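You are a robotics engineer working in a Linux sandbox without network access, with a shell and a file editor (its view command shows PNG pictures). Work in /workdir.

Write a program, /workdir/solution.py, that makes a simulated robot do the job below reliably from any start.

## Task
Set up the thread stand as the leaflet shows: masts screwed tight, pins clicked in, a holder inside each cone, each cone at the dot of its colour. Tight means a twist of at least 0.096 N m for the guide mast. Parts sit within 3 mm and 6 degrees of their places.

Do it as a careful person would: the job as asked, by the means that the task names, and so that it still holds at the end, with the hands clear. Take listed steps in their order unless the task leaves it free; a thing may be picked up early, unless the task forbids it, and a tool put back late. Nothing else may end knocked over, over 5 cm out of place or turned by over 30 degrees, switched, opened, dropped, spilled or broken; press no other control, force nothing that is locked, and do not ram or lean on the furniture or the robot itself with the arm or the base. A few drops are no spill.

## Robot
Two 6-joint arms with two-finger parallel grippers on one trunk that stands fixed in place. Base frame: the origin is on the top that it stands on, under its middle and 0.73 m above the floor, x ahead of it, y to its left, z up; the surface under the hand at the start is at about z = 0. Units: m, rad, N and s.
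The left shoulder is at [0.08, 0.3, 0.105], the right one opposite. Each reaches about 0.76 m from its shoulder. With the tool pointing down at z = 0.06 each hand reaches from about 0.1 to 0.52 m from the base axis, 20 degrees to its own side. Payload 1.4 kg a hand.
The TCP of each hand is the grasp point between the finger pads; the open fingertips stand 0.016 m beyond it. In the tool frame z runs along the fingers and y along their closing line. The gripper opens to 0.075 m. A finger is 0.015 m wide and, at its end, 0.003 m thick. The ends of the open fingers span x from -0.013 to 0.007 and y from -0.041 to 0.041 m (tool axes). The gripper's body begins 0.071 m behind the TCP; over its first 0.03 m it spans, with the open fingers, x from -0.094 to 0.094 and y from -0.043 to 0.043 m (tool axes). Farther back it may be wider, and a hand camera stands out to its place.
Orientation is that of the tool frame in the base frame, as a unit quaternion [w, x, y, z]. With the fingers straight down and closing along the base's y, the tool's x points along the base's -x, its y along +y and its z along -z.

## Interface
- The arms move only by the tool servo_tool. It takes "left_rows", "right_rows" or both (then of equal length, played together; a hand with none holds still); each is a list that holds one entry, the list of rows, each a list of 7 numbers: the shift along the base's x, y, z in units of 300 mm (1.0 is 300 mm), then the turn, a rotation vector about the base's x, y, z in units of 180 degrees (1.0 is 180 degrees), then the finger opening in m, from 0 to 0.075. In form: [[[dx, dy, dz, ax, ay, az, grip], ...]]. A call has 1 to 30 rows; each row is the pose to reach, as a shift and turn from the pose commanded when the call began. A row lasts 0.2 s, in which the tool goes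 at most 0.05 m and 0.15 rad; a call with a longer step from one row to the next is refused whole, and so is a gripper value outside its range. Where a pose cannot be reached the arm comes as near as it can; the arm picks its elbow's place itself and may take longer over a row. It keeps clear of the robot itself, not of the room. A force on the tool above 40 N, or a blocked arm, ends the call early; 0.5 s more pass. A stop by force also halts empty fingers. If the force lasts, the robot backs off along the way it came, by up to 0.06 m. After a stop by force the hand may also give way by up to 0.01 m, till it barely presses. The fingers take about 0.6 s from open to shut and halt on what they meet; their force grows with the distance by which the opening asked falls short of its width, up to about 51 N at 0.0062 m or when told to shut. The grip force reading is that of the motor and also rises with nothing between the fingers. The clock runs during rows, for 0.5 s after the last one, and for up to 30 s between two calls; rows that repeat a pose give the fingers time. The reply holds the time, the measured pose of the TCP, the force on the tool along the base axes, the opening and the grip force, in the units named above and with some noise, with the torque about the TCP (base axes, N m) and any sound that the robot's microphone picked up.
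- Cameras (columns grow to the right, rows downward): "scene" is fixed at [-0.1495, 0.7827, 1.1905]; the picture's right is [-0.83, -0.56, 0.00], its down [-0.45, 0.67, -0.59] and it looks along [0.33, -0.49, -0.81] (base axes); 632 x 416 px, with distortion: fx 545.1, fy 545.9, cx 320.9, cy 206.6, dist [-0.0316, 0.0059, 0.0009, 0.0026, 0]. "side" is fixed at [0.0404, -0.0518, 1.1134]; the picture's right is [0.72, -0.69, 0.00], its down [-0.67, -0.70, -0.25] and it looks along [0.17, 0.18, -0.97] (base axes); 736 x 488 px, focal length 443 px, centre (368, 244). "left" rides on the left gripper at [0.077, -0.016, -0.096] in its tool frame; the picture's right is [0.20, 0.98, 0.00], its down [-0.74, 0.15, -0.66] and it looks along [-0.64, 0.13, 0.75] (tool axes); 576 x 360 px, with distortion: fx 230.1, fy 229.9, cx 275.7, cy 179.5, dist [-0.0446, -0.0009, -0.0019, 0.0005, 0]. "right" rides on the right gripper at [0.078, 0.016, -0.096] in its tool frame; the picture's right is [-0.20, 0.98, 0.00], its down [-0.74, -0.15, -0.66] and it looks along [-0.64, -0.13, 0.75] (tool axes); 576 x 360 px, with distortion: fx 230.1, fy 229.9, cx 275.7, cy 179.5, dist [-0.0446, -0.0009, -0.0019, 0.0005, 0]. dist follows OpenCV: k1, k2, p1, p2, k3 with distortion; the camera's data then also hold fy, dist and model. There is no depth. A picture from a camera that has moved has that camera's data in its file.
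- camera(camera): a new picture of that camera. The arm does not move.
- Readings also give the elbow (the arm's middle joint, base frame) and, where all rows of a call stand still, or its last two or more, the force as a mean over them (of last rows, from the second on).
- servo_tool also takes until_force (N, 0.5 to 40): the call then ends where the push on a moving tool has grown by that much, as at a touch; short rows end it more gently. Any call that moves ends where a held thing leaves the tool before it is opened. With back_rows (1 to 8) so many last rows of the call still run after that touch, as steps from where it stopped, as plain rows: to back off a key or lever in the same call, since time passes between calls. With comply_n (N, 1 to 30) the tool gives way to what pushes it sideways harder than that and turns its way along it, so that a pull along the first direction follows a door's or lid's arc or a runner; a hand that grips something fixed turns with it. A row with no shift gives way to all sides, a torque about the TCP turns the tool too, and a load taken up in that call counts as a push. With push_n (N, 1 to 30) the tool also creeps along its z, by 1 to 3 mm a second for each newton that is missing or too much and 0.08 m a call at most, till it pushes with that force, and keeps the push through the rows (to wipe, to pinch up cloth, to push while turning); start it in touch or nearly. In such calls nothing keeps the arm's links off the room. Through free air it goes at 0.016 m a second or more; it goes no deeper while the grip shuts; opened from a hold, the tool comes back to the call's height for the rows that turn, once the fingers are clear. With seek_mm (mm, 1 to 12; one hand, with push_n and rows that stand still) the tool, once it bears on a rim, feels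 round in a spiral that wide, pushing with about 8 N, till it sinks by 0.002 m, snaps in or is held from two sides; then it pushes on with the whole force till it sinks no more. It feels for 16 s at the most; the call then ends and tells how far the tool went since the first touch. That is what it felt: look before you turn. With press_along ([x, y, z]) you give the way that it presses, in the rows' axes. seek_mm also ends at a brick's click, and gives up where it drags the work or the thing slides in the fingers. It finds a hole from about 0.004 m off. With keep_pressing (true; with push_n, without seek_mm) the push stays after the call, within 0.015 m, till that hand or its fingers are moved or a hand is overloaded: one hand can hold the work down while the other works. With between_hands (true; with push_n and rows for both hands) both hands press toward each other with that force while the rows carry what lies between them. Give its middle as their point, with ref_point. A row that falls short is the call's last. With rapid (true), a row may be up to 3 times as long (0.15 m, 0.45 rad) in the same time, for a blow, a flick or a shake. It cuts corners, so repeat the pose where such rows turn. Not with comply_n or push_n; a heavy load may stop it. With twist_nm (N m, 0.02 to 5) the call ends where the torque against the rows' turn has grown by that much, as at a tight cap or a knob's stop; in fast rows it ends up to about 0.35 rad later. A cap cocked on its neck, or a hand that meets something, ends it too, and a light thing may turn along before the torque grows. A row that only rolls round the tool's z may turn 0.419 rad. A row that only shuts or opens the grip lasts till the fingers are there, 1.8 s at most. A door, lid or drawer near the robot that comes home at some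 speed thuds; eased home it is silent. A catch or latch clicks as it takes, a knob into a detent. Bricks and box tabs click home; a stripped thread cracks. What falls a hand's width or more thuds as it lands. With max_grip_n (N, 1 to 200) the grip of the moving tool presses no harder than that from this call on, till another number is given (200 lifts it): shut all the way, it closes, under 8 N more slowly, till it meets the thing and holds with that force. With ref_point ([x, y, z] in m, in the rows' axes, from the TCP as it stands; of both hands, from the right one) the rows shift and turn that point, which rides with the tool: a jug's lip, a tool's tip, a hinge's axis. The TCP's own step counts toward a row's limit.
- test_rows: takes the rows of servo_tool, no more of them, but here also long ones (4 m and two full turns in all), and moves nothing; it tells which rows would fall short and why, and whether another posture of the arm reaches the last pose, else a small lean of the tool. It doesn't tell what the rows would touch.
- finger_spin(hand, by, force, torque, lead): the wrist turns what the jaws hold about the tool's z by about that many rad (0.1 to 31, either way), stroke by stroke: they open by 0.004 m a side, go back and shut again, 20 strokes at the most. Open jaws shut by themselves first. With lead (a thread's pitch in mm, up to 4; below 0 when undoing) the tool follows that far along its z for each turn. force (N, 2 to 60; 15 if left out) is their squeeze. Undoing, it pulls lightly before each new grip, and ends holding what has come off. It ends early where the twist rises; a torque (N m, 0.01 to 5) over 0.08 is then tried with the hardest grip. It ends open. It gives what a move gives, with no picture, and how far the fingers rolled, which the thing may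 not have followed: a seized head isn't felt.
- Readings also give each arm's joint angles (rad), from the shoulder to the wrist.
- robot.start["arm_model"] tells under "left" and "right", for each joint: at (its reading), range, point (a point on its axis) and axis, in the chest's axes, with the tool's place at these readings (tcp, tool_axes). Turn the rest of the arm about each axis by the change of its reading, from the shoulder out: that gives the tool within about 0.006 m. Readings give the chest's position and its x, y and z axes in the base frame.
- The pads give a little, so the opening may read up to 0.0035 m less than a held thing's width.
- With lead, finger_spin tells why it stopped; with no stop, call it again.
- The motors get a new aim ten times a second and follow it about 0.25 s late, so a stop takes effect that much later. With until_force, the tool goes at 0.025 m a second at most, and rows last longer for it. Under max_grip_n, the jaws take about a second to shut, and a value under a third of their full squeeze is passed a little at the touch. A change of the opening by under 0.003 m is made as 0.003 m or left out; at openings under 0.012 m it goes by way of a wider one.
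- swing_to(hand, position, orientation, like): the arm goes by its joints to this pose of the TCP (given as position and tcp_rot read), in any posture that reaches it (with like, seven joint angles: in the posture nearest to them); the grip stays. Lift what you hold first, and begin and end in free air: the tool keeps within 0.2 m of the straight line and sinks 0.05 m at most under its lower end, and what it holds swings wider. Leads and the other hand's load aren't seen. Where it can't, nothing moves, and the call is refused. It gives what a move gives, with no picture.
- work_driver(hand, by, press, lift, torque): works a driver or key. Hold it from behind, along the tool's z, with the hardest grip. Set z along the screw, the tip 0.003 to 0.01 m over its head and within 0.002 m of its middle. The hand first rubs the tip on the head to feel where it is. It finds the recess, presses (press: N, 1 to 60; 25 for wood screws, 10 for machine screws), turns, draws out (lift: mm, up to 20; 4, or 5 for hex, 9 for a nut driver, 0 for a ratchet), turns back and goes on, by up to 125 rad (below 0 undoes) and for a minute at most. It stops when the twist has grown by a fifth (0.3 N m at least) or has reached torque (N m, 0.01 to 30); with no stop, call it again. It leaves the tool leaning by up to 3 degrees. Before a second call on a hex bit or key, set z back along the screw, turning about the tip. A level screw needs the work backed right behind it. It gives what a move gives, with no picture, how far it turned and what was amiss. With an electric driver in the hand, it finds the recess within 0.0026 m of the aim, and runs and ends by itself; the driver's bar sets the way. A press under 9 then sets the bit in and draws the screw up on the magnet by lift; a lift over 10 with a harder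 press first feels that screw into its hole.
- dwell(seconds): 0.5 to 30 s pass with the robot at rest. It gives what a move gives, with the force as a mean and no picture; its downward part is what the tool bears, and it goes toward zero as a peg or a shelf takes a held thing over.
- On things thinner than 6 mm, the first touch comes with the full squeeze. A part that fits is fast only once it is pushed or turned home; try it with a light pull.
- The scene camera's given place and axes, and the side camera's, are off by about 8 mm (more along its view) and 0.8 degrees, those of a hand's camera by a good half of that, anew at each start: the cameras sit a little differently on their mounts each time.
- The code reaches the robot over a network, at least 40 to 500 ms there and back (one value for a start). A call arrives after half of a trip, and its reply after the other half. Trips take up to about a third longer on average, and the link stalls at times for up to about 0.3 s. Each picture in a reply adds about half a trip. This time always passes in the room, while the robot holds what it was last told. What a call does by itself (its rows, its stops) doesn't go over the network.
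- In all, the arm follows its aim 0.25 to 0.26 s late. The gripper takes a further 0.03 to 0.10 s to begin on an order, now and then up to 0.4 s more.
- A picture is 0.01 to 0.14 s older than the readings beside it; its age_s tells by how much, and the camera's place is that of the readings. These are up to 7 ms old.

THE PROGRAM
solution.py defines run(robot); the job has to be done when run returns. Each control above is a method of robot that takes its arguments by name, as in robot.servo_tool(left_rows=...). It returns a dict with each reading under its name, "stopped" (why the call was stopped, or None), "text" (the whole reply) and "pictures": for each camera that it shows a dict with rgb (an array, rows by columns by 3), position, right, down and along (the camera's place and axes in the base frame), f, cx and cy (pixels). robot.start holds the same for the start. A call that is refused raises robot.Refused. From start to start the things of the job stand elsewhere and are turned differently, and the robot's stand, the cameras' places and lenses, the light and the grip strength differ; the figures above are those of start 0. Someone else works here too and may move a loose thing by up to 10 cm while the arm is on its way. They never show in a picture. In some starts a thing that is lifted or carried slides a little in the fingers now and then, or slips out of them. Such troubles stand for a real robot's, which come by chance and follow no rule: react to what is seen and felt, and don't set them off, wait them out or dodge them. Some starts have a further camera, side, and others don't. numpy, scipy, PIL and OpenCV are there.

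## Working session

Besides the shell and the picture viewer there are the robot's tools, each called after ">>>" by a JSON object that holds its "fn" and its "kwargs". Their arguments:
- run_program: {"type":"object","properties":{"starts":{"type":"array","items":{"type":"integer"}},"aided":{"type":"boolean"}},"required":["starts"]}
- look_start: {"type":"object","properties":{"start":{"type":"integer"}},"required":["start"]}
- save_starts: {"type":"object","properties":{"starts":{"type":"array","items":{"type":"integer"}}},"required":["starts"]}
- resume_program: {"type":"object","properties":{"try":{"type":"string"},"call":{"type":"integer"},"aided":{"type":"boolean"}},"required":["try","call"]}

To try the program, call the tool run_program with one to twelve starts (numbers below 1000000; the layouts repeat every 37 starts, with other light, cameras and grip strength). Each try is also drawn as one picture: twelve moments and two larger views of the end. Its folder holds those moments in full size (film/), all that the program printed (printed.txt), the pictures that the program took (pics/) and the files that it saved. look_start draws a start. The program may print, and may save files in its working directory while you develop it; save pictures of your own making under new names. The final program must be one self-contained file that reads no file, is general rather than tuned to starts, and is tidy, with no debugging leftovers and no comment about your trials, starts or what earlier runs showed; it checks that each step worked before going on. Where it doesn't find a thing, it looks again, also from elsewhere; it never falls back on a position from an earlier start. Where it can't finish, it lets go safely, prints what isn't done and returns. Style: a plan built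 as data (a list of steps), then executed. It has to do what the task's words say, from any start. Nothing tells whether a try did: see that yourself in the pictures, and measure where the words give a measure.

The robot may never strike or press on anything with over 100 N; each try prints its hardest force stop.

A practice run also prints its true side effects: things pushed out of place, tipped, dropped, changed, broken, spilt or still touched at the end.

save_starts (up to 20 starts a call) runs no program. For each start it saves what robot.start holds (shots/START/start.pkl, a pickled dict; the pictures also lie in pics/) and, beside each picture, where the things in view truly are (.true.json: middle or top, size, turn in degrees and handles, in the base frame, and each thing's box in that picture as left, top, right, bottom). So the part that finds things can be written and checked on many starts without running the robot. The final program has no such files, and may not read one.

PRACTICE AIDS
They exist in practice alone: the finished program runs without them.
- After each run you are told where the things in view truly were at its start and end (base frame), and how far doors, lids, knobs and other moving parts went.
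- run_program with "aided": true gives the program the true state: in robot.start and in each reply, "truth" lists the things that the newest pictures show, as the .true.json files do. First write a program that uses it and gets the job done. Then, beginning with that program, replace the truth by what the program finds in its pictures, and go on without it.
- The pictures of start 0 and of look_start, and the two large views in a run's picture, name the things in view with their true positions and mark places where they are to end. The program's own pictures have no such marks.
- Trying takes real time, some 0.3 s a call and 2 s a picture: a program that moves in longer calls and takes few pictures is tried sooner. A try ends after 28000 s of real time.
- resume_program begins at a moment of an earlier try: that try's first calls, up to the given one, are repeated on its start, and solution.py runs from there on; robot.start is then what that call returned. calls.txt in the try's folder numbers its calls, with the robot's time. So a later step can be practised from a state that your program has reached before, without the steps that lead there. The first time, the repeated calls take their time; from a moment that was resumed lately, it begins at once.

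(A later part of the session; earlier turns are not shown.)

```bash
cd /workdir && cat src/a_head.py src/b_kin.py src/c_view.py
```

```text
"""Sets up the thread stand: masts, pins, holders, cones and guide bar.

The arms' own readings are a few degrees off, so every picture of a hand's camera is
matched against the base plate, the grid of the mat and the hand's fingertips, and a
filter learns from that where the hands truly are. The parts are found in the same
pictures. The job is a list of steps; each is checked before the next one begins.
Units: m, rad, N.
"""
import itertools
from dataclasses import dataclass, field

import cv2
import numpy as np
from scipy.sparse.csgraph import dijkstra
from scipy.spatial.transform import Rotation

HANDS = {"left": 1, "right": -1}
X, Y, Z = np.eye(3)
MM = 0.001


class Trouble(Exception):
    """An attempt did not work out; the step may be tried again."""


# ---------------------------------------------------------------- geometry

def unit(v):
    return v / np.maximum(np.linalg.norm(v, axis=-1, keepdims=True), 1e-12)


def length(v):
    return np.linalg.norm(v, axis=-1)


def dot(a, b):
    return np.sum(a * b, axis=-1)


def frame(position=(0, 0, 0), rotation=np.eye(3)):
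    """A 4 x 4 pose, or a stack of them."""
    position, rotation = np.asarray(position, float), np.asarray(rotation, float)
    pose = np.zeros(np.broadcast_shapes(position.shape[:-1], rotation.shape[:-2]) + (4, 4))
    pose[..., :3, :3], pose[..., :3, 3], pose[..., 3, 3] = rotation, position, 1
    return pose


def turn(axis, angle):
    """The pose turned by angle about the coordinate axis 0, 1 or 2."""
    pose = frame(np.zeros(np.shape(angle) + (3,)))
    i, j = (axis + 1) % 3, (axis + 2) % 3
    pose[..., i, i] = pose[..., j, j] = np.cos(angle)
    pose[..., j, i] = np.sin(angle)
    pose[..., i, j] = -pose[..., j, i]
    return pose


def inverse(pose):
    back = np.swapaxes(pose[..., :3, :3], -1, -2)
    return frame(-(back @ pose[..., :3, 3:])[..., 0], back)


def carry(pose, points):
    """Points given in the pose's own axes, in the outer frame."""
    return np.asarray(points, float) @ np.swapaxes(pose[..., :3, :3], -1, -2) + (
        pose[..., :3, 3] if np.ndim(points) == 1 else pose[..., None, :3, 3])


def twist(start, end):
    """The shift and the rotation vector that lead from one pose to another."""
    spin = Rotation.from_matrix(end[..., :3, :3] @ np.swapaxes(start[..., :3, :3], -1, -2))
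    return np.concatenate([end[..., :3, 3] - start[..., :3, 3], spin.as_rotvec()], -1)


def nudge(pose, step):
    """The pose shifted by step[:3] and turned about its own origin by step[3:]."""
    step = np.asarray(step, float)
    return frame(pose[..., :3, 3] + step[..., :3],
                 Rotation.from_rotvec(step[..., 3:]).as_matrix() @ pose[..., :3, :3])


def moved(pose, shift):
    return frame(pose[..., :3, 3] + shift, pose[..., :3, :3])


def axis_frame(foot, axis):
    """A pose at foot with its z along axis."""
    axis = unit(np.asarray(axis, float))
    side = unit(np.cross(np.where(abs(axis[..., 2:]) > 0.7, Y, Z), axis))
    return frame(foot, np.stack([side, np.cross(axis, side), axis], -1))


def angle_between(a, b):
    return np.arctan2(length(np.cross(a, b)), dot(a, b))


def lattice(*axes):
    """All combinations of the given values, one to a row."""
    return np.stack(np.meshgrid(*axes, indexing="ij"), -1).reshape(-1, len(axes))


def span(reach, step):
    """Values from -reach to reach, zero among them."""
    count = int(round(reach / step))
    return np.arange(-count, count + 1) * step


def circle(count):
    angle = np.arange(count) * 2 * np.pi / count
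    return np.stack([np.cos(angle), np.sin(angle), 0 * angle], -1)


# ---------------------------------------------------------------- kinematics
# Joints, the same for both arms: yaw, shoulder, elbow, wrist pitch, wrist tilt, roll.

UPPER_ARM, FOREARM, WRIST = 0.264, np.array([0.245, 0, 0.06]), 0.074
SHOULDER_OUT = 0.02
FLANGE = turn(1, np.pi) @ frame([0.044, 0, 0.1662])
LOWEST = np.array([-2.5, -1.53, 0.035, -1.536, -1.53, -2.059])
HIGHEST = np.array([2.5, 2.05, 3.05, 1.536, 1.53, 2.059])
JOINT_AXES = (2, 1, 1, 1, 0, 2)


def arm_root(hand):
    return np.array([0.06, 0.3 * HANDS[hand], 0.105])


def links(hand, q):
    """The frames behind the six joints and the tool's frame, for a stack of postures."""
    q = np.asarray(q, float) - [0, 0, np.pi / 2, np.pi / 2, 0, 0]
    steps = (arm_root(hand), X * SHOULDER_OUT, Z * UPPER_ARM, FOREARM, -Z * WRIST, 0 * Z)
    pose, frames = np.eye(4), []
    for joint, (step, axis) in enumerate(zip(steps, JOINT_AXES)):
        link = turn(axis, q[..., joint])
        link[..., :3, 3] = step
        pose = pose @ link
        frames.append(pose)
    return np.stack(frames + [pose @ FLANGE], -3)


def forward(hand, q):
    return links(hand, q)[..., 6, :, :]


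def posture(hand, tool):
    """The elbow-up joint angles for tool poses; NaN where they are too far away."""
    flange = tool @ inverse(FLANGE)
    wrist = flange[..., :3, 3] - arm_root(hand)
    yaw = np.arctan2(wrist[..., 1], wrist[..., 0])
    m = turn(2, -yaw) @ flange
    tilt = -np.arcsin(np.clip(m[..., 1, 2], -1, 1))
    pitch = np.arctan2(m[..., 0, 2], m[..., 2, 2])
    roll = np.arctan2(m[..., 1, 0], m[..., 1, 1])
    out = length(wrist[..., :2]) - SHOULDER_OUT + WRIST * np.sin(pitch)
    up = wrist[..., 2] + WRIST * np.cos(pitch)
    fore = length(FOREARM)
    with np.errstate(invalid="ignore"):
        bend = np.arccos((out ** 2 + up ** 2 - UPPER_ARM ** 2 - fore ** 2) / (2 * UPPER_ARM * fore))
    shoulder = np.arctan2(out, up) - np.arctan2(fore * np.sin(bend), UPPER_ARM + fore * np.cos(bend))
    elbow = bend + np.arctan2(FOREARM[2], FOREARM[0])
    return np.stack([yaw, shoulder, elbow, pitch + np.pi - shoulder - elbow, tilt, roll], -1)


def joint_room(q):
    """How far postures are from the nearest joint limit, a stretched elbow counting as one."""
    room = np.minimum(q - LOWEST - [0, 0, 0.5, 0, 0, 0], HIGHEST - q).min(-1)
    return np.nan_to_num(room, nan=-1)


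def joint_twists(frames, point):
    """Shift of point and turn per radian of each joint: 6 x 6, a joint to a column."""
    axes = np.stack([frames[..., j, :3, axis] for j, axis in enumerate(JOINT_AXES)], -2)
    shifts = np.cross(axes, point[..., None, :] - frames[..., :6, :3, 3])
    return np.swapaxes(np.concatenate([shifts, axes], -1), -1, -2)


def weight_torques(hand, q, load):
    """The torque of the arm's weight, and of load kg in the hand, about each joint."""
    frames = links(hand, q)
    at = frames[..., :3, 3]
    masses = ((1, (at[..., 1, :] + at[..., 2, :]) / 2, 1.2), (2, (at[..., 2, :] + at[..., 3, :]) / 2, 1.0),
              (3, (at[..., 3, :] + at[..., 4, :]) / 2, 0.45), (4, at[..., 4, :], 0.4),
              (5, at[..., 4, :] + 0.07 * frames[..., 6, :3, 2], 0.7), (5, at[..., 6, :], load))
    return sum(-9.81 * mass * joint_twists(frames, middle)[..., 2, :] * (np.arange(6) <= link)
               for link, middle, mass in masses)


def leaning_tool(hand, position, lean=0.0, yaw=0.0):
    """The tool pointing down, leant outward from the arm's root and rolled by yaw."""
    away = np.asarray(position) - arm_root(hand)
    spin = turn(2, np.arctan2(away[1], away[0])) @ turn(1, -lean) @ turn(2, yaw) @ turn(1, np.pi)
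    return moved(spin, position)


# ---------------------------------------------------------------- pictures

class View:
    """One picture with its lens and the pose of its camera."""

    def __init__(self, picture):
        self.raw = np.asarray(picture["rgb"])[..., :3].astype(np.float32)
        self.focal = np.array([picture["f"], picture.get("fy", picture["f"])])
        self.centre = np.array([picture["cx"], picture["cy"]])
        self.dist = np.array(picture.get("dist", np.zeros(5)), float)
        u, _, v = np.linalg.svd(np.array([picture["right"], picture["down"], picture["along"]]).T)
        self.pose = frame(picture["position"], u @ v)
        self.free = np.zeros(self.raw.shape[:2], np.float32)
        self.free[3:-3, 3:-3] = 1
        self.balance(np.percentile(self.raw[::4, ::4].reshape(-1, 3), 95, axis=0))

    def balance(self, white):
        """Scale the colours so that white becomes 1."""
        self.rgb = (self.raw + 2) / (np.asarray(white, np.float32) + 2)
        self.light = np.log(self.rgb.mean(2))
        self.whiteness = cv2.GaussianBlur(self.rgb.min(2), (0, 0), 0.6)

    @property
    def eye(self):
        return self.pose[:3, 3]

    def project(self, points):
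        """Pixels of points; far outside the picture for what the lens does not take in."""
        local = (points - self.eye) @ self.pose[:3, :3]
        depth = np.maximum(local[..., 2], 1e-3)
        x, y = np.clip(local[..., 0] / depth, -2, 2), np.clip(local[..., 1] / depth, -1.5, 1.5)
        k1, k2, p1, p2, k3 = self.dist
        r2 = x * x + y * y
        radial = 1 + np.minimum(r2, 3) * (k1 + np.minimum(r2, 3) * (k2 + np.minimum(r2, 3) * k3))
        bent = np.stack([x * radial + 2 * p1 * x * y + p2 * (r2 + 2 * x * x),
                         y * radial + 2 * p2 * x * y + p1 * (r2 + 2 * y * y)], -1)
        return bent * self.focal + self.centre

    def rays(self, pixels):
        flat = ((np.asarray(pixels, float) - self.centre) / self.focal).reshape(-1, 1, 2)
        flat = cv2.undistortPoints(flat, np.eye(3), self.dist)[:, 0]
        return unit(np.c_[flat, np.ones(len(flat))] @ self.pose[:3, :3].T)

    def on_level(self, pixels, z):
        """Where the rays of pixels meet the level z."""
        rays = self.rays(pixels)
        return self.eye + rays * ((z - self.eye[2]) / np.minimum(rays[:, 2:], -0.02))

    def gradient(self, points, normals):
        """Pixels that each point moves along its normal in the picture, per metre in space."""
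        return np.stack([dot(self.project(points + 1e-5 * step) - self.project(points - 1e-5 * step), normals)
                         for step in (X, Y, Z)], -1) / 2e-5

    def across(self, points, along, toward):
        """Pixels of points on lines, and the lines' normals in the picture on the side of toward."""
        pixels = self.project(points)
        tangents = unit(self.project(points + 1e-4 * along) - pixels)
        normals = tangents[..., ::-1] * [-1, 1]
        side = np.sign(dot(self.project(points + 1e-4 * toward) - pixels, normals))
        return pixels, normals * side[..., None]

    def sees(self, pixels):
        return sample(self.free, pixels) > 0.99

    def hull_mask(self, points, grow=0):
        """The pixels covered by the convex body with these corners."""
        mask = np.zeros(self.light.shape, np.uint8)
        hull = cv2.convexHull(np.round(self.project(points)).astype(np.int32))
        cv2.fillConvexPoly(mask, hull, 1)
        if grow:
            cv2.polylines(mask, [hull], True, 1, 2 * grow + 1)
        return mask > 0


def sample(image, pixels):
    """The image at any array of pixels, interpolated; zero outside it."""
    pixels = np.asarray(pixels, np.float32)
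    count, width = pixels.size // 2, 1024
    rows = np.zeros(((count // width + 1) * width, 2), np.float32)
    rows[:count] = pixels.reshape(-1, 2)
    values = cv2.remap(image, rows.reshape(-1, width, 2), None, cv2.INTER_LINEAR)
    return values.reshape((-1,) + image.shape[2:])[:count].reshape(pixels.shape[:-1] + image.shape[2:])


def profiles(image, pixels, normals, reach, smear=0.0):
    """The image along each normal in quarter pixels, averaged sideways by smear pixels."""
    steps = span(reach, 0.25)[:, None, None] * normals[:, None, None]
    sideways = span(smear, 1.5)[:, None] * (normals[:, ::-1] * [-1, 1])[:, None, None]
    return sample(image, pixels[:, None, None] + steps + sideways).mean(2)


def peaks(response):
    """The offset in pixels and the height of the strongest peak in each profile."""
    offsets = (np.arange(response.shape[1]) - response.shape[1] // 2) * 0.25
    best, height = response.argmax(1), response.max(1)
    weight = np.clip(response - 0.5 * height[:, None], 0, None) * (abs(offsets - offsets[best, None]) < 2)
    inside = (best > 0) & (best < len(offsets) - 1)
    return weight @ offsets / (weight.sum(1) + 1e-9), height * inside


def find_edges(image, pixels, normals, reach):
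    """The steps from bright to dark along the normals: offsets and heights."""
    values = profiles(image, pixels, normals, reach + 0.5)
    return peaks(values[:, :-4] - values[:, 4:])


def find_ridges(image, pixels, normals, reach):
    """The thin bright lines across the normals: offsets and heights."""
    values = profiles(image, pixels, normals, reach + 2, smear=3)
    before, middle, after = values[:, :-16], values[:, 8:-8], values[:, 16:]
    return peaks(middle - (before + after) / 2 - abs(before - after) / 4)
```

```bash
cd /workdir && cat src/d_model.py src/e_parts.py
```

```text
# ---------------------------------------------------------------- the plate, the mat and the hand
# The plate's frame lies in the middle of its top, x toward the studs. The mat's lies in its middle.

MAT_TOP, MAT_HALF = 0.009, np.array([0.165, 0.44])
MAT_GRID, GRID_START = 0.05, 0.4253
PLATE_TOP, PLATE_HALF = 0.027, np.array([0.06, 0.18])
STATIONS = np.arange(-2, 3) * 0.068
DOTS = np.array([[-0.04885, y, 0.0002] for y in STATIONS])
HOLES = np.array([[-0.0119, y, -0.00015] for y in STATIONS])
DOT_RADIUS, HOLE_RADIUS = 0.00665, 0.00407
STUDS = np.array([[0.042, y, 0] for y in (-0.15, 0.15)])
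OPEN = 0.075

# A finger in the tool's frame, y counted from its pad: level z, front x, back x, thickness.
FINGER = np.array([[16, 5, -7, 3], [0, 5, -25, 7], [-20, 5, -42, 13], [-40, 5, -68, 25], [-50, 5, -95, 32],
                   [-66, 5, -95, 32]]) * MM
# The outline of a fingertip as the hand's camera sees it, from the pad's back to the outer side.
FINGERTIP = np.array([[-15.2, 0.1, 4], [-5.2, 0.1, 14.7], [4.4, 0.3, 15.1], [5.6, 2.5, 15.2], [5.7, 5.2, 0]]) * MM


@dataclass
class Marks:
    """Points on the lines of a body, with the lines' direction and the way across them."""
    points: np.ndarray
    along: np.ndarray
    across: np.ndarray

    def __add__(self, other):
        return Marks(np.r_[self.points, other.points], np.r_[self.along, other.along],
                     np.r_[self.across, other.across])

    def where(self, keep):
        return Marks(self.points[keep], self.along[keep], self.across[keep])

    def at(self, pose):
        return Marks(carry(pose, self.points), self.along @ pose[:3, :3].T, self.across @ pose[:3, :3].T)


def join(marks):
    first, *rest = marks
    return sum(rest, first)


def line_marks(start, end, across, pitch, trim=0.0):
    start, end = np.asarray(start, float), np.asarray(end, float)
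    along, size = unit(end - start), length(end - start)
    count = max(1, int((size - 2 * trim) / pitch))
    places = trim + (np.arange(count) + 0.5) * (size - 2 * trim) / count
    return Marks(start + places[:, None] * along, np.tile(along, (count, 1)), np.tile(across, (count, 1)))


def ring_marks(middles, radius, count=16):
    """Circles, the way across pointing inward."""
    ring = circle(count)
    return join(Marks(middle + radius * ring, np.cross(Z, ring), -ring) for middle in middles)


def rectangle_marks(half, pitch, z=0.0):
    """A rectangle's sides, the way across pointing outward."""
    corners = np.array([[1, -1, 0], [1, 1, 0], [-1, 1, 0], [-1, -1, 0]]) * np.r_[half, 0] + z * Z
    return join(line_marks(a, b, unit(np.cross(b - a, Z)), pitch, 3 * MM)
                for a, b in zip(corners, np.roll(corners, -1, 0)))


def box_corners(low, high):
    return lattice(*zip(low, high))


PLATE_PRINT = ring_marks(DOTS, DOT_RADIUS)
PLATE_BORES = ring_marks(HOLES, HOLE_RADIUS)
PLATE_OUTLINE = rectangle_marks(PLATE_HALF, 5 * MM)
MAT_LINES = join([line_marks([x, -0.43, 0], [x, 0.43, 0], X, 0.01) for x in span(0.15, MAT_GRID)]
                 + [line_marks([-0.15, y, 0], [0.15, y, 0], Y, 0.01) for y in np.arange(18) * MAT_GRID - GRID_START])


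def fingertip_marks(opening):
    marks = []
    for side in (1, -1):
        outline = (FINGERTIP + Y * opening / 2) * [1, side, 1]
        inward = np.array([Y * side, Y * side, -Z, -Y * side])
        marks += [line_marks(a, b, way, 1.5 * MM, 0.8 * MM) for a, b, way in zip(outline, outline[1:], inward)]
    return join(marks)


def hand_hulls(opening):
    """Convex pieces that make up what the hand's own camera sees of the hand."""
    pieces = [box_corners([-0.095, -0.062, -0.088], [0.014, 0.062, -0.054])]
    for side, pair in itertools.product((1, -1), zip(FINGER, FINGER[1:])):
        pieces.append(np.concatenate([box_corners([back, opening / 2, z], [front, opening / 2 + thick, z])
                                      for z, front, back, thick in pair]) * [1, side, 1])
    return pieces


def level_pose(x, y, yaw, z):
    return moved(turn(2, yaw), np.stack(np.broadcast_arrays(x, y, z), -1))


def within(pose, half, points, margin=0.0):
    """Whether points lie over the rectangle with this pose and half size."""
    return (abs(carry(inverse(pose), points)[..., :2]) < half + margin).all(-1)


# ---------------------------------------------------------------- where the hands truly are

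@dataclass
class Stance:
    """An arm as read: joint angles, the way each joint last moved, the load and the opening."""
    q: np.ndarray
    heading: np.ndarray
    load: float = 0.0
    opening: float = OPEN


# What makes an arm's readings wrong: usual value and spread, joint by joint.
ARM_ERRORS = {
    "offset": (0, 0.025),
    "sag": (np.array([0, 1, 0.7, 10, 14, 14]) * 1e-3, np.array([0.1, 0.6, 1, 5, 8, 8]) * 1e-3),
    "slack": (np.array([-2.5, -1, -0.4, -0.8, -1.6, -1.8]) * 1e-3, 0.8e-3),
    "local": (0, np.array([0.9, 0.6, 0.6, 1, 1.2, 1.5]) * 1e-3),
    "mount": (0, np.array([0.005] * 3 + [0.008] * 3)),
}
LOCAL_RANGE = 0.3


def point_lever(offset):
    """How a twist about a point moves what lies at offset from it."""
    return np.block([[np.eye(3), np.cross(offset, np.eye(3))], [np.zeros((3, 3)), np.eye(3)]])


class Locator:
    """One Kalman filter for the poses of plate and robot and for the errors of both arms.

    The mat stays where it is first seen: all else is reckoned from it.
    """

    def __init__(self, mounts):
        self.mounts = mounts
        blocks = {"plate": (np.zeros(3), 0.1), "stand": (np.zeros(6), np.array([0.03, 0.03, 0.003, 0.015, 0.015, 0.06]))}
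        blocks.update({(hand, name): (np.zeros(6) + usual, spread)
                       for hand in HANDS for name, (usual, spread) in ARM_ERRORS.items()})
        ends = np.cumsum([len(usual) for usual, _ in blocks.values()])
        self.at = {key: slice(end - len(blocks[key][0]), end) for key, end in zip(blocks, ends)}
        self.state = np.concatenate([usual for usual, _ in blocks.values()])
        self.cover = np.diag(np.concatenate([0 * usual + spread for usual, spread in blocks.values()]) ** 2)
        self.mat = None
        self.last_seen = {hand: np.zeros(6) for hand in HANDS}

    def __getitem__(self, key):
        return self.state[self.at[key]]

    @property
    def plate(self):
        return level_pose(*self["plate"], PLATE_TOP)

    @property
    def stand(self):
        """The robot's base frame, which is not quite level."""
        return nudge(np.eye(4), self["stand"])

    def floor(self, points):
        """The level of what lies under points."""
        return np.where(within(self.plate, PLATE_HALF, points), PLATE_TOP,
                        np.where(within(self.mat, MAT_HALF, points), MAT_TOP, 0.0))

    def restart_plate(self, place):
        """Forget what was known of the plate's pose and begin again from place."""
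        at = self.at["plate"]
        self.state[at] = place
        self.cover[at], self.cover[:, at] = 0, 0
        self.loosen_plate(0.1, 0.3)

    def remember(self):
        return self.state.copy(), self.cover.copy(), self.mat

    def recall(self, memory):
        self.state, self.cover, self.mat = memory[0].copy(), memory[1].copy(), memory[2]

    def loosen_plate(self, shift, angle):
        self.cover[self.at["plate"], self.at["plate"]] += np.diag([shift, shift, angle]) ** 2

    def nearness(self, hand, q):
        return np.exp(-length(q - self.last_seen[hand]) / LOCAL_RANGE)[..., None]

    def causes(self, hand, stance):
        """The factor that goes with each kind of joint error."""
        return {"offset": np.ones(6), "sag": weight_torques(hand, stance.q, stance.load), "slack": stance.heading,
                "local": self.nearness(hand, stance.q) * np.ones(6)}

    def joint_error(self, hand, stance):
        return sum(factor * self[hand, name] for name, factor in self.causes(hand, stance).items())

    def true_joints(self, hand, stance):
        return stance.q + self.joint_error(hand, stance)

    def mount(self, hand):
        return nudge(self.mounts[hand], self[hand, "mount"])

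    def camera(self, hand, stance):
        return self.stand @ forward(hand, self.true_joints(hand, stance)) @ self.mount(hand)

    def arrive(self, hand, q):
        """Let the error that belongs to one posture fade on the way to another."""
        at, keep = self.at[hand, "local"], 0.95 * self.nearness(hand, q)
        self.state[at] *= keep
        self.cover[at] *= keep
        self.cover[:, at] *= keep
        self.cover[at, at] += np.diag((1 - keep ** 2) * ARM_ERRORS["local"][1] ** 2)
        self.last_seen[hand] = q

    def levers(self, hand, stance):
        """How the state moves the camera against each body: a twist about the camera per element."""
        frames = self.stand @ links(hand, self.true_joints(hand, stance))
        eye = (frames[6] @ self.mount(hand))[:3, 3]
        hand_lever = np.zeros((6, len(self.state)))
        hand_lever[:, self.at[hand, "mount"]] = np.kron(np.eye(2), frames[6, :3, :3])
        mat_lever = hand_lever.copy()
        for name, factor in self.causes(hand, stance).items():
            mat_lever[:, self.at[hand, name]] = joint_twists(frames, eye) * factor
        mat_lever[:, self.at["stand"]] = point_lever(eye - self["stand"][:3])
        plate_lever = mat_lever.copy()
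        plate_lever[:, self.at["plate"]] = -point_lever(eye - self.plate[:3, 3])[:, [0, 1, 5]]
        return {"hand": hand_lever, "mat": mat_lever, "plate": plate_lever}

    def fit(self, view, hand, stance, measure, reaches):
        """Correct the state by what measure(reach) finds in the picture.

        It yields a body, points of it, their normals in the picture, the offsets in pixels
        at which they are found, and the spread of those.
        """
        before = self.state.copy()
        for reach in reaches:
            view.pose = self.camera(hand, stance)
            levers = self.levers(hand, stance)
            slopes, misses, spreads = [np.zeros((0, len(before)))], [[]], [[]]
            for body, points, normals, offsets, spread in measure(reach):
                pull = view.gradient(points, normals)
                slopes.append(-np.c_[pull, np.cross(points - view.eye, pull)] @ levers[body])
                misses.append(offsets)
                spreads.append(np.full(len(points), spread))
            slope, miss, spread = np.concatenate(slopes), np.concatenate(misses), np.concatenate(spreads)
            total = miss + slope @ (self.state - before)
            for scale in (0.5, 0.25, 0.15):
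                weight = 1 / (1 + (miss / (scale * reach)) ** 2) ** 2 / spread ** 2
                cover = np.linalg.solve(np.eye(len(before)) + self.cover @ (slope.T * weight) @ slope, self.cover)
                self.state = before + cover @ (slope.T @ (weight * total))
                miss = total - slope @ (self.state - before)
        self.cover = (cover + cover.T) / 2
        view.pose = self.camera(hand, stance)

    def plate_edges(self, view, reach):
        outline = PLATE_OUTLINE.at(self.plate)
        marks = (PLATE_PRINT + PLATE_BORES).at(self.plate) + outline.where(
            dot(view.eye - outline.points, outline.across) < 0)
        pixels, normals = view.across(marks.points, marks.along, marks.across)
        offsets, steps = find_edges(view.whiteness, pixels, normals, reach)
        bright = sample(view.whiteness, pixels + (offsets[:, None] - 2) * normals)
        seen = view.sees(pixels) & (length(marks.points - view.eye) < 0.45)
        good = seen & (steps > 0.12 * bright) & (bright > 0.45)
        view.plate_seen, view.plate_met = seen.sum(), (good & (abs(offsets) < 1)).sum()
        return "plate", marks.points[good], normals[good], offsets[good], 1.0

    def mat_lines(self, view, reach):
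        marks = MAT_LINES.at(self.mat)
        sight = view.eye + (marks.points - view.eye) * (PLATE_TOP - view.eye[2]) / (MAT_TOP - view.eye[2])
        hidden = within(self.plate, PLATE_HALF, sight, 4 * MM) | within(self.plate, PLATE_HALF, marks.points, 4 * MM)
        marks = marks.where(~hidden & view.sees(view.project(marks.points)) & (length(marks.points - view.eye) < 0.38))
        pixels, normals = view.across(marks.points, marks.along, marks.across)
        offsets, heights = find_ridges(view.light, pixels, normals, reach)
        tint = profiles(view.rgb, pixels, normals, 4, smear=3) + 1e-3
        good = (heights > 0.04) & (heights < 0.45) & mat_coloured(tint).all(1)
        view.mat_seen, view.mat_met = mat_coloured(tint).all(1).sum(), (good & (abs(offsets) < 1)).sum()
        return "mat", marks.points[good], normals[good], offsets[good], 1.5

    def fingertips(self, view, hand, stance, reach):
        marks = fingertip_marks(stance.opening).at(view.pose @ inverse(self.mount(hand)))
        pixels, normals = view.across(marks.points, marks.along, marks.across)
        offsets, steps = find_edges(view.whiteness, pixels, normals, reach)
        behind = view.on_level(pixels - 4 * normals, PLATE_TOP)
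        bright = sample(view.whiteness, pixels + (offsets[:, None] - 2.5) * normals)
        good = within(self.plate, PLATE_HALF, behind, -4 * MM) & (steps > 0.15 * bright)
        return "hand", marks.points[good], normals[good], offsets[good], 1.5


def mat_coloured(rgb):
    red, green, blue = np.moveaxis(np.log(rgb), -1, 0)
    return (red - green > 0.06) & (red - green < 0.45) & (abs(green - blue - 0.02) < 0.2) & (green < -0.35)


def spots_on_white(view):
    """Round dark or coloured spots on a bright ground: their pixels and colours against that ground."""
    ground = cv2.morphologyEx(view.whiteness, cv2.MORPH_CLOSE, cv2.getStructuringElement(cv2.MORPH_ELLIPSE, (41, 41)))
    dark = (view.whiteness < 0.62 * ground) & (ground > 0.5)
    count, labels, stats, middles = cv2.connectedComponentsWithStats(dark.astype(np.uint8))
    pixels, tints = [], []
    for label in range(1, count):
        left, top, width, height, area = stats[label]
        if not 8 <= area <= 1500 or not view.sees(middles[label]):
            continue
        rows, columns = np.nonzero(labels[top:top + height, left:left + width] == label)
        small, large = np.linalg.eigvalsh(np.cov(columns, rows) + np.eye(2) / 12)
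        if area < 0.9 * 4 * np.pi * np.sqrt(small * large) or large > 9 * small:
            continue
        around = middles[label] + circle(16)[:, :2] * (np.array([width, height]) * 0.6 + 3)
        pixels.append(middles[label])
        tints.append(np.log(sample(view.rgb, middles[label]) / np.median(sample(view.rgb, around) + 1e-3, 0)))
    return np.reshape(pixels, (-1, 2)), np.reshape(tints, (-1, 3))


def chroma(log_rgb):
    """A colour without its brightness, as a complex number: its angle is the hue."""
    return log_rgb @ np.exp(2j * np.pi * np.arange(3) / 3)


def match_plate(view, hues):
    """Find the plate's dots and holes anywhere in a picture.

    Gives the plate's place, the points that were found, their pixels and the hues of the
    dots, or None. While hues is None all five dots have to show.
    """
    pixels, tints = spots_on_white(view)
    colours = chroma(tints)
    spots = view.on_level(pixels, PLATE_TOP)[:, :2] @ [1, 1j]
    points = np.r_[DOTS, HOLES]
    model = points[:, :2] @ [1, 1j]
    alike = (abs(colours) > 0.35)[None] == (np.arange(10) < 5)[:, None]
    if hues is not None:
        alike[:5] &= abs(np.angle(colours[None] / hues[:, None])) < 0.45
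    best, most = None, 0
    for (i, a), (j, b) in itertools.combinations(np.argwhere(alike[:5]), 2):
        scale = (spots[b] - spots[a]) / (model[j] - model[i]) if i != j else 0
        if not 0.85 < abs(scale) < 1.18:
            continue
        gaps = np.where(alike, abs((spots[a] + scale * (model - model[i]))[:, None] - spots), 1)
        found = gaps.min(1) < 0.013
        score = np.sum(1 - gaps.min(1)[found] / 0.03)
        if score > most and (found[:5].all() and found[5:].sum() > 2 if hues is None else found.sum() > 2):
            middle, which = spots[a] - scale * model[i], gaps.argmin(1)
            place = [middle.real, middle.imag, np.angle(scale)]
            best, most = (place, points[found], pixels[which[found]], colours[which[:5]]), score
    return best


def match_grid(view, plate):
    """The place of the mat that fits the lines in a picture best, up to whole squares."""
    ridge = cv2.GaussianBlur(view.light, (0, 0), 0.8) - cv2.GaussianBlur(view.light, (0, 0), 2.5)
    on_mat = mat_coloured(cv2.blur(view.rgb, (3, 3))) & (view.free > 0)
    rows, columns = np.nonzero(cv2.erode(on_mat.astype(np.uint8), np.ones((7, 7), np.uint8)))
    points = view.on_level(np.c_[np.r_[columns, 0], np.r_[rows, 0]], MAT_TOP)[:-1]
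    keep = (length(points - view.eye) < 0.35) & ~within(plate, PLATE_HALF, points, 0.02)
    weights = np.clip(ridge[rows, columns][keep], -0.05, 0.05)
    places = (points[keep, :2] - plate[:2, 3]) @ [1, 1j]

    def best_phase(values):
        bins = (values / MAT_GRID * 25 % 25).astype(int) % 25
        votes = np.bincount(bins, weights, 25) / np.sqrt(np.bincount(bins, minlength=25) + 20)
        return votes.max(), (votes.argmax() + 0.5) * MAT_GRID / 25

    fits = [(*best_phase(turned.real), *best_phase(turned.imag), yaw)
            for yaw in span(0.5, 0.006) for turned in [places * np.exp(-1j * yaw)]]
    _, x, _, y, yaw = max(fits, key=lambda fit: fit[0] + fit[2])
    return np.r_[plate[:2, 3] + carry(turn(2, yaw), [x, y + GRID_START % MAT_GRID, 0])[:2], yaw]


class Eyes:
    """Takes in the pictures of the hands' cameras and keeps the locator true."""

    def __init__(self, mounts):
        self.locator = Locator(mounts)
        self.hues = None
        self.whites = {}

    def take_in(self, view, hand, stance, held=()):
        """Give the view its true pose. held: hulls of what the hand holds, in the tool's frame."""
        locator = self.locator
        locator.arrive(hand, stance.q)
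        locator.loosen_plate(0.1 * MM, 0.0005)
        view.hand, view.pose = hand, locator.camera(hand, stance)
        view.plate_seen = view.plate_met = view.mat_seen = view.mat_met = 0
        tool = view.pose @ inverse(locator.mount(hand))
        for hull in (*hand_hulls(stance.opening), *held):
            view.free[view.hull_mask(carry(tool, hull), 4 if hand in self.whites else 14)] = 0
        if hand not in self.whites:
            if not self.find_plate(view, hand, stance):
                return
            pixels = view.project(carry(locator.plate, lattice(span(0.05, 0.005), span(0.17, 0.005), [0])))
            colours = sample(view.raw, pixels[view.sees(pixels)])
            self.whites[hand] = np.median(colours[colours.sum(1) > np.median(colours.sum(1))], 0)
        view.balance(self.whites[hand])

        def measure(reach, plate=True):
            if plate:
                yield locator.plate_edges(view, reach)
            if locator.mat is not None:
                yield locator.mat_lines(view, reach)
            if not held and stance.opening > 0.06:
                yield locator.fingertips(view, hand, stance, max(reach * 1.5, 3))

        before, reaches = locator.remember(), (7, 5, 3, 2.5)
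        if locator.mat is None:
            locator.mat = level_pose(*match_grid(view, locator.plate), MAT_TOP)
            locator.fit(view, hand, stance, measure, reaches)
            if view.mat_met < max(40, 0.5 * view.mat_seen):
                locator.recall(before)
                locator.fit(view, hand, stance, measure, reaches)
            return
        locator.fit(view, hand, stance, measure, reaches)
        if view.plate_seen > 40 and view.plate_met < 0.3 * view.plate_seen:
            locator.recall(before)
            locator.fit(view, hand, stance, lambda reach: measure(reach, plate=False), reaches)
            self.find_plate(view, hand, stance)

    def find_plate(self, view, hand, stance):
        """Look for the plate all over the picture and fit to it."""
        locator = self.locator
        match = match_plate(view, self.hues)
        if match is None:
            return False
        place, points, pixels, colours = match
        before = locator.remember()
        if not self.whites or hand in self.whites:
            locator.restart_plate(place)

        def spots(reach):
            for normal in np.eye(2):
                true = carry(locator.plate, points)
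                yield "plate", true, np.tile(normal, (len(true), 1)), (pixels - view.project(true)) @ normal, 3.0

        locator.fit(view, hand, stance, spots, (200, 50, 20))
        locator.fit(view, hand, stance, lambda reach: [locator.plate_edges(view, reach)], (5, 3))
        if view.plate_met < 0.4 * view.plate_seen:
            locator.recall(before)
            view.pose = locator.camera(hand, stance)
            return False
        if self.hues is None:
            self.hues = colours / abs(colours)
        return True


# ---------------------------------------------------------------- the parts
# A round part's frame lies in its foot, z along its axis.

@dataclass(eq=False)
class Shape:
    """A round part as a stack of frusta: lower z, upper z, lower radius, upper radius."""
    name: str
    frusta: np.ndarray
    mass: float

    @property
    def height(self):
        return self.frusta[:, 1].max()

    def radius(self, z):
        return np.interp(z, self.frusta[:, :2].ravel(), self.frusta[:, 2:].ravel())


MAST = Shape("mast", np.array([[0, 16, 8.5, 8.5], [16, 135, 7.5, 7.5], [135, 150, 3, 3]]) * MM, 0.08)
PIN = Shape("pin", np.array([[0, 60, 4, 4], [60, 68, 4, 2.2]]) * MM, 0.025)
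HOLDER = Shape("holder", np.array([[0, 28, 13, 9]]) * MM, 0.01)
CONE = Shape("cone", np.array([[0, 73, 24, 17], [73, 85, 10.5, 10]]) * MM, 0.06)
BAR = Shape("bar", np.array([[-165, 165, 8, 8]]) * MM, 0.06)


@dataclass(eq=False)
class Part:
    shape: Shape
    pose: np.ndarray
    colour: int = None

    @property
    def foot(self):
        return self.pose[:3, 3]

    @property
    def axis(self):
        return self.pose[:3, 2]
```

```bash
cd /workdir && cat src/f_plan.py src/g_arm.py
```

```text
# ---------------------------------------------------------------- keeping clear

def beads(start, end, radius, pitch=None):
    """Spheres along a line: x, y, z and radius."""
    start, end = np.asarray(start, float), np.asarray(end, float)
    count = int(np.ceil(length(end - start) / (pitch or 1.3 * radius))) + 1
    return np.c_[np.linspace(start, end, count), np.full(count, radius)]


def finger_spheres():
    rows = []
    for z in np.array([14.5, 8, 0, -9, -19, -30, -42, -55]) * MM:
        front, back, thick = (np.interp(-z, -FINGER[:, 0], column) for column in FINGER.T[1:])
        radius = thick / 2
        rows.append(beads([front - radius, radius, z], [back + 0.6 * radius, radius, z], radius, 1.6 * radius + 3 * MM))
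    return np.concatenate(rows)


def part_spheres(shape):
    spheres = []
    for low, high, wide, narrow in shape.frusta:
        if wide < 9 * MM:
            spheres.append(beads(Z * (low + wide), Z * (high - wide), wide, 9 * MM))
            continue
        for z in np.linspace(low + 4 * MM, high - 4 * MM, int((high - low) / 0.022) + 2):
            spheres.append(np.c_[circle(8) * (shape.radius(z) - 3 * MM) + Z * z, np.full(8, 4 * MM)])
    return np.concatenate(spheres)


FINGER_SPHERES = finger_spheres()
PALM_SPHERES = np.concatenate([beads([-0.081, y, -0.075], [-0.008, y, -0.075], 0.016, 0.025) for y in span(0.031, 0.031)]
                              + [beads([-0.044, 0, -0.11], [-0.044, 0, -0.17], 0.033)])
# The links as rods: the frame that carries them, their ends and their radius.
LINK_RODS = ((1, 0.1 * Z, UPPER_ARM * Z, 0.046), (2, FOREARM * Z, FOREARM, 0.04), (3, 0 * Z, -WRIST * Z, 0.045),
             (4, 0 * X, 0.055 * X, 0.036))


def hand_spheres(hand, opening):
    finger = FINGER_SPHERES + [0, opening / 2, 0, 0]
    lens = np.array([0.086, -0.018 * HANDS[hand], -0.11])
    return np.concatenate([finger, finger * [1, -1, 1, 1], PALM_SPHERES, [[*lens, 0.022]],
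                           beads([-0.01, 0, -0.125], lens + [-0.02, 0, -0.008], 0.014, 0.02)])


def part_rods(part):
    return [[*(part.foot + low * part.axis), *(part.foot + high * part.axis), wide, narrow]
            for low, high, wide, narrow in part.shape.frusta]


def arm_rods(frames):
    """An arm with its hand as rods, with room to spare."""
    hand = ((6, [-0.044, 0, -0.19], [-0.044, 0, -0.06], 0.07), (6, [-0.02, 0, -0.06], [-0.01, 0, 0.016], 0.055),
            (6, [0, 0, -0.115], [0.1, 0, -0.115], 0.035))
    rods = []
    for link, start, end, radius in LINK_RODS + hand:
        start, end = carry(frames[link], start), carry(frames[link], end)
        cap = unit(end - start) * radius * (link < 6)
        rods.append([*(start - cap), *(end + cap), radius, radius])
    return rods


def box(pose, low, high):
    """A box as its middle's pose and its half size."""
    low, high = np.asarray(low, float), np.asarray(high, float)
    return pose @ frame((low + high) / 2), (high - low) / 2


class Obstacles:
    """Rods (two ends, two radii) and boxes."""

    def __init__(self, rods, boxes):
        rods = np.array(rods, np.float32)
        self.start, self.size = rods[:, :3], length(rods[:, 3:6] - rods[:, :3])
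        self.way, self.wide, self.taper = unit(rods[:, 3:6] - rods[:, :3]), rods[:, 6], rods[:, 7] - rods[:, 6]
        into = inverse(np.array([pose for pose, _ in boxes])).astype(np.float32)
        self.box_axes = np.transpose(into[:, :3, :3], (1, 0, 2)).reshape(-1, 3)
        self.box_shift = into[:, :3, 3].T.reshape(-1, 1)
        self.box_half = np.array([half for _, half in boxes], np.float32).T.reshape(-1, 1)

    def distance(self, points):
        flat = points.reshape(-1, 3).astype(np.float32).T
        along = self.way @ flat - dot(self.start, self.way)[:, None]
        square = (flat * flat).sum(0) - 2 * self.start @ flat + dot(self.start, self.start)[:, None]
        near = np.clip(along, 0, self.size[:, None])
        aside = np.sqrt(np.maximum(square - along * along, 0)) - self.wide[:, None] - near * (self.taper / self.size)[:, None]
        rods = (np.maximum(aside, 0) ** 2 + (along - near) ** 2).min(0)
        outside = np.maximum(abs(self.box_axes @ flat + self.box_shift) - self.box_half, 0) ** 2
        boxes = outside.reshape(3, -1, flat.shape[1]).sum(0).min(0)
        return np.sqrt(np.minimum(rods, boxes)).reshape(points.shape[:-1])


class Room:
    """The room that one arm has, with its fingers so far open and perhaps a part in them."""

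    def __init__(self, arm, obstacles, opening, shape=None, in_hand=None):
        self.arm, self.obstacles = arm, obstacles
        spheres = hand_spheres(arm.hand, opening)
        if shape is not None:
            held = part_spheres(shape)
            spheres = np.r_[spheres, np.c_[carry(in_hand, held[:, :3]), held[:, 3]]]
        self.bodies = [(link, beads(start, end, radius)) for link, start, end, radius in LINK_RODS] + [(6, spheres)]
        self.radii = np.concatenate([spheres[:, 3] for _, spheres in self.bodies])

    def clearance(self, postures):
        """The least gap between the arm and anything else, for each posture."""
        gaps = [np.zeros(0)]
        for first in range(0, len(postures), 48):
            frames = self.arm.locator.stand @ links(self.arm.hand, postures[first:first + 48])
            points = np.concatenate([carry(frames[:, link], spheres[:, :3]) for link, spheres in self.bodies], 1)
            gaps.append((self.obstacles.distance(points) - self.radii).min(1))
        return np.concatenate(gaps)

    def route(self, start, goal, margin=0.015):
        """Postures from start to goal that keep the margin; near both ends less will do."""
        ends = np.array([start, goal])
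        least = self.clearance(ends) - 2 * MM

        def clear(postures):
            near = least + 0.08 * abs(postures[:, None] - ends).max(2)
            return self.clearance(postures) >= np.minimum(margin, near.min(1))

        def leg(a, b):
            return np.linspace(a, b, int(length((b - a) * JOINT_SWEEP) / 0.012) + 2)

        if clear(leg(start, goal)).all():
            return ends
        chance = np.random.default_rng(0)
        for scatter in (0.15, 0.3, 0.5):
            share = np.clip(chance.uniform(-0.4, 1.4, (260, 1)), 0, 1)
            nodes = start + share * (goal - start) + chance.normal(size=(260, 6)) * scatter * [0.7, 1, 1, 1.3, 1, 1.3]
            nodes -= chance.uniform(0, 2 * scatter, (260, 1)) * [0, 1, 0, 0, 0, 0]
            nodes = nodes[self.arm.room(nodes) > 0.03]
            nodes = np.r_[ends, nodes[clear(nodes)][:70]]
            costs = length((nodes[:, None] - nodes) * JOINT_SWEEP) + 0.03
            checked = set()
            for _ in range(400):
                total, before = dijkstra(costs, indices=0, return_predecessors=True)
                if np.isinf(total[1]):
                    break
                chain = [1]
                while chain[0]:
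                    chain.insert(0, before[chain[0]])
                for a, b in zip(chain, chain[1:]):
                    if (a, b) not in checked and not clear(leg(nodes[a], nodes[b])).all():
                        costs[a, b] = costs[b, a] = 0
                        break
                    checked.add((a, b))
                else:
                    return nodes[chain]
        raise Trouble(f"the {self.arm.hand} arm finds no free way")


JOINT_SWEEP = np.array([0.45, 0.45, 0.4, 0.27, 0.22, 0.12])


def eased(corners, pace=0.045):
    """Rows along a route that start and end gently, and slow down at its corners."""
    rows = []
    for a, b in zip(corners, corners[1:]):
        count = int(max(length((b - a) * JOINT_SWEEP) / pace, abs(b - a).max() / 0.12) * 1.25) + 2
        part = np.arange(1, count + 1) / count
        rows.append(a + (b - a) * (part + part * part * (3 - 2 * part))[:, None] / 2)
    return np.concatenate(rows)


class World:
    """What stands on the table, as far as it is known."""

    def __init__(self, locator, arms):
        self.locator, self.arms, self.parts = locator, arms, []

    def obstacles(self, hand, without=()):
        locator = self.locator
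        mat, plate = locator.mat, locator.plate
        boxes = [box(np.eye(4), [-2, -2, -1], [2, 2, 0]), box(mat, np.r_[-MAT_HALF, -0.1], np.r_[MAT_HALF, 0]),
                 box(plate, np.r_[-PLATE_HALF, -0.1], np.r_[PLATE_HALF, 0])]
        boxes += [box(mat @ pose, low, high) for pose, low, high in FITTINGS]
        boxes += [box(locator.stand @ frame(arm_root(side) * [1, 1, 0]), [-0.038, -0.102, -0.1], [0.038, 0.102, 0.02]) for side in HANDS]
        rods = [[0, 0, 0, 0, 0, 1.2, 0.035, 0.035], [0, 0, 0, 0, 0, 0.08, 0.048, 0.048]]
        rods += [[*(arm_root(side) * [1, 1, 0]), *arm_root(side), 0.04, 0.04] for side in HANDS]
        rods += [[*stud, *(stud + Z * STUD_HEIGHT), 4 * MM, 4 * MM] for stud in carry(plate, STUDS)]
        for other in self.arms.values():
            if other.hand != hand:
                rods += arm_rods(locator.stand @ links(other.hand, other.joints))
        rods += [rod for part in self.parts if part not in without for rod in part_rods(part)]
        return Obstacles(rods, boxes)


STUD_HEIGHT = 0.014
FITTINGS = [(frame([0.19, 0, 0]) @ turn(1, 0.2), [0, -0.24, -0.1], [0.3, 0.24, 0.3]),
            (np.eye(4), [0.075, -0.43, 0], [0.105, -0.2, 0.012]),
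            (np.eye(4), [0.045, -0.11, 0], [0.075, -0.09, 0.008]), (np.eye(4), [0.045, 0.09, 0], [0.075, 0.11, 0.008])]


# ---------------------------------------------------------------- moving an arm

FRICTION_LAG = np.array([5, 14, 13, 10, 9, 11]) * 1e-3
STIFFNESS = np.array([80, 80, 80, 10, 10, 5])
ROW_SHIFT, ROW_TURN = 0.045, 0.14


def read_pose(reply, hand):
    w, *xyz = reply[hand + "_tcp_rot"]
    return frame(reply[hand + "_position"], Rotation.from_quat([*xyz, w]).as_matrix())


def blend(start, end, parts):
    """Poses at these parts of the straight way from start to end."""
    return nudge(start, twist(start, end) * np.asarray(parts)[:, None])


class Arm:
    """One arm, moved in terms of where its hand truly is."""

    def __init__(self, robot, hand, eyes):
        self.robot, self.hand, self.eyes, self.locator = robot, hand, eyes, eyes.locator
        self.stance = Stance(posture(hand, read_pose(robot.start, hand)), np.zeros(6))
        self.aim, self.aim_known = self.stance.q, False
        self.lag = FRICTION_LAG.copy()
        self.grip, self.bias, self.load_at = OPEN, np.zeros(6), 0 * Z
        self.read(robot.start)

    @property
    def joints(self):
        return self.locator.true_joints(self.hand, self.stance)

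    @property
    def tool(self):
        return self.tool_at(self.joints)

    def tool_at(self, joints):
        return self.locator.stand @ forward(self.hand, joints)

    def solve(self, tools):
        return posture(self.hand, inverse(self.locator.stand) @ tools)

    def room(self, joints):
        """How far postures are from the limits, both truly and as the motors count."""
        stance = Stance(joints, np.zeros(6), self.stance.load)
        return np.minimum(joint_room(joints), joint_room(joints - self.locator.joint_error(self.hand, stance)))

    def read(self, reply):
        self.reply = reply
        q = posture(self.hand, read_pose(reply, self.hand))
        pull = (self.aim - self.bias if self.aim_known else 2 * q - self.stance.q) - q
        self.stance.heading = np.where(abs(pull) > 0.003, np.sign(pull), self.stance.heading)
        self.stance.q, self.stance.opening = q, reply[self.hand + "_grip_width"]
        if not self.aim_known:
            self.aim = q + self.bias + self.lag * self.stance.heading
        return reply

    def send(self, aims, grip=None, **options):
        """Command these joint angles as rows, as many calls as it takes."""
        self.grip = self.grip if grip is None else float(np.clip(grip, 0, OPEN))
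        poses = [forward(self.hand, self.aim)]
        for pose in forward(self.hand, aims):
            step = twist(poses[-1], pose)
            count = int(max(length(step[:3]) / ROW_SHIFT, length(step[3:]) / ROW_TURN)) + 1
            poses.extend(blend(poses[-1], pose, np.arange(1, count + 1) / count))
        for first in range(0, len(poses) - 1, 30):
            part = np.array(poses[first + 1:first + 31])
            rows = np.c_[twist(poses[first], part) / ([0.3] * 3 + [np.pi] * 3), np.full(len(part), self.grip)]
            try:
                reply = self.robot.servo_tool(**{self.hand + "_rows": [rows.tolist()]}, **options)
            except self.robot.Refused as refusal:
                raise Trouble(f"the {self.hand} arm refused a move: {refusal}") from None
            self.aim = posture(self.hand, part[-1])
            short = bool(reply["stopped"]) or "out of reach" in reply["text"]
            if short or {"push_n", "comply_n"} & set(options):
                self.aim_known = False
            self.read(reply)
            if short:
                break
        return self.reply

    def hold(self, rows, grip=None, **options):
        return self.send(np.tile(self.aim, (rows, 1)), grip, **options)

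    def anchor(self):
        """Command the present pose outright, so that it is known what later rows start from."""
        if self.aim_known:
            return
        pose = forward(self.hand, self.aim)
        *xyz, w = Rotation.from_matrix(pose[:3, :3]).as_quat().tolist()
        try:
            reply = self.robot.swing_to(hand=self.hand, position=pose[:3, 3].tolist(), orientation=[w, *xyz],
                                        like=list(self.reply[self.hand + "_joint angles"]))
        except self.robot.Refused:
            return
        self.aim_known = not reply["stopped"]
        self.read(reply)

    def strain(self, joints, force, point):
        """How far the soft joints have to be led for a point of the hand to exert a force."""
        frames = self.locator.stand @ links(self.hand, joints)
        levers = joint_twists(frames, carry(frames[..., 6, :, :], point))[..., :3, :]
        return (np.asarray(force, float)[..., None] * levers).sum(-2) / STIFFNESS

    def follow(self, path, rest=0, grip=None, force=0 * Z, point=0 * Z, **options):
        """Go through true postures, a row each, while point pushes with force.

        Each joint is led by the lag that friction gives it and by what the load bends it.
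        """
        here, heading = self.joints, self.stance.heading
        lead, aims = np.clip(self.aim - self.bias - self.stance.q, -1.5 * self.lag, 1.5 * self.lag), []
        for joints in path:
            going = abs(joints - here) > 0.0015
            way = np.where(going, np.sign(joints - here), heading)
            lead = np.where(going, way * self.lag, lead)
            here, heading = np.where(going, joints, here), way
            stance = Stance(joints - self.locator.joint_error(self.hand, self.stance), heading, self.stance.load)
            aims.append(joints - self.locator.joint_error(self.hand, stance) + lead)
        bias = self.strain(path, Z * 9.81 * self.stance.load, self.load_at) + self.strain(path, force, point)
        aims = np.clip(aims + bias, LOWEST, HIGHEST)
        start, self.bias = self.stance.q, bias[-1]
        reply = self.send(np.r_[aims, np.tile(aims[-1], (rest, 1))], grip, **options)
        if self.aim_known and not options and not np.any(force):
            behind = (self.aim - self.bias - self.stance.q) * heading
            telling = (abs(self.stance.q - start) > 0.02) & (behind > 0) & (behind < 3 * FRICTION_LAG)
            self.lag += 0.15 * telling * (behind - self.lag)
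        return reply

    def glide(self, goal, pace=0.012, **options):
        """Take the hand straight to a pose, by pace metres a row."""
        step = twist(self.tool, goal)
        count = int(max(length(step[:3]) / pace, length(step[3:]) / 0.08)) + 1
        path = self.solve(blend(self.tool, goal, np.arange(1, count + 1) / count))
        if joint_room(path).min() < -0.1:
            raise Trouble(f"the {self.hand} hand cannot reach that far")
        return self.follow(path, **options)

    def miss(self, goal, point):
        """By how much a point of the hand is off its goal; a tilt counts as 3 cm a radian."""
        shift = (carry(self.tool, point) - carry(goal, point)) * [1, 1, 0.4]
        return np.hypot(length(shift), 0.03 * length(twist(self.tool, goal)[3:]))

    def settle(self, goal, tolerance, point=np.zeros(3), tries=6):
        """Nudge the joints until a point of the hand is within tolerance of its place at goal."""
        for _ in range(tries):
            if self.miss(goal, point) < tolerance:
                break
            frames = self.locator.stand @ links(self.hand, self.joints)
            levers = joint_twists(frames, carry(frames[6], point)) * np.c_[[1, 1, 0.4, 0.03, 0.03, 0.03]]
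            wanted = levers @ (self.solve(goal) - self.joints)
            options = []
            for chosen in itertools.product((0, 1), repeat=6):
                step = np.linalg.lstsq(np.r_[levers * chosen, 0.01 * np.eye(6)], np.r_[wanted, np.zeros(6)], rcond=None)[0]
                jerk = length(levers.T) * chosen * np.where(step * self.stance.heading > 0, 0.002, 0.003)
                if any(chosen):
                    options.append((length(levers @ step - wanted) ** 2 + jerk @ jerk, step.tolist()))
            step = np.array(min(options)[1])
            behind = (self.aim - self.bias - self.stance.q) * np.sign(step)
            lead = np.where(behind > 0.6 * self.lag, behind, self.lag) * np.sign(step)
            self.send([np.where(abs(step) > 1e-4, self.stance.q + self.bias + step + lead, self.aim)])
        return self.miss(goal, point)

    def look(self, held=()):
        view = View(self.robot.camera(camera=self.hand)["pictures"][self.hand])
        self.eyes.take_in(view, self.hand, self.stance, held)
        return view
```

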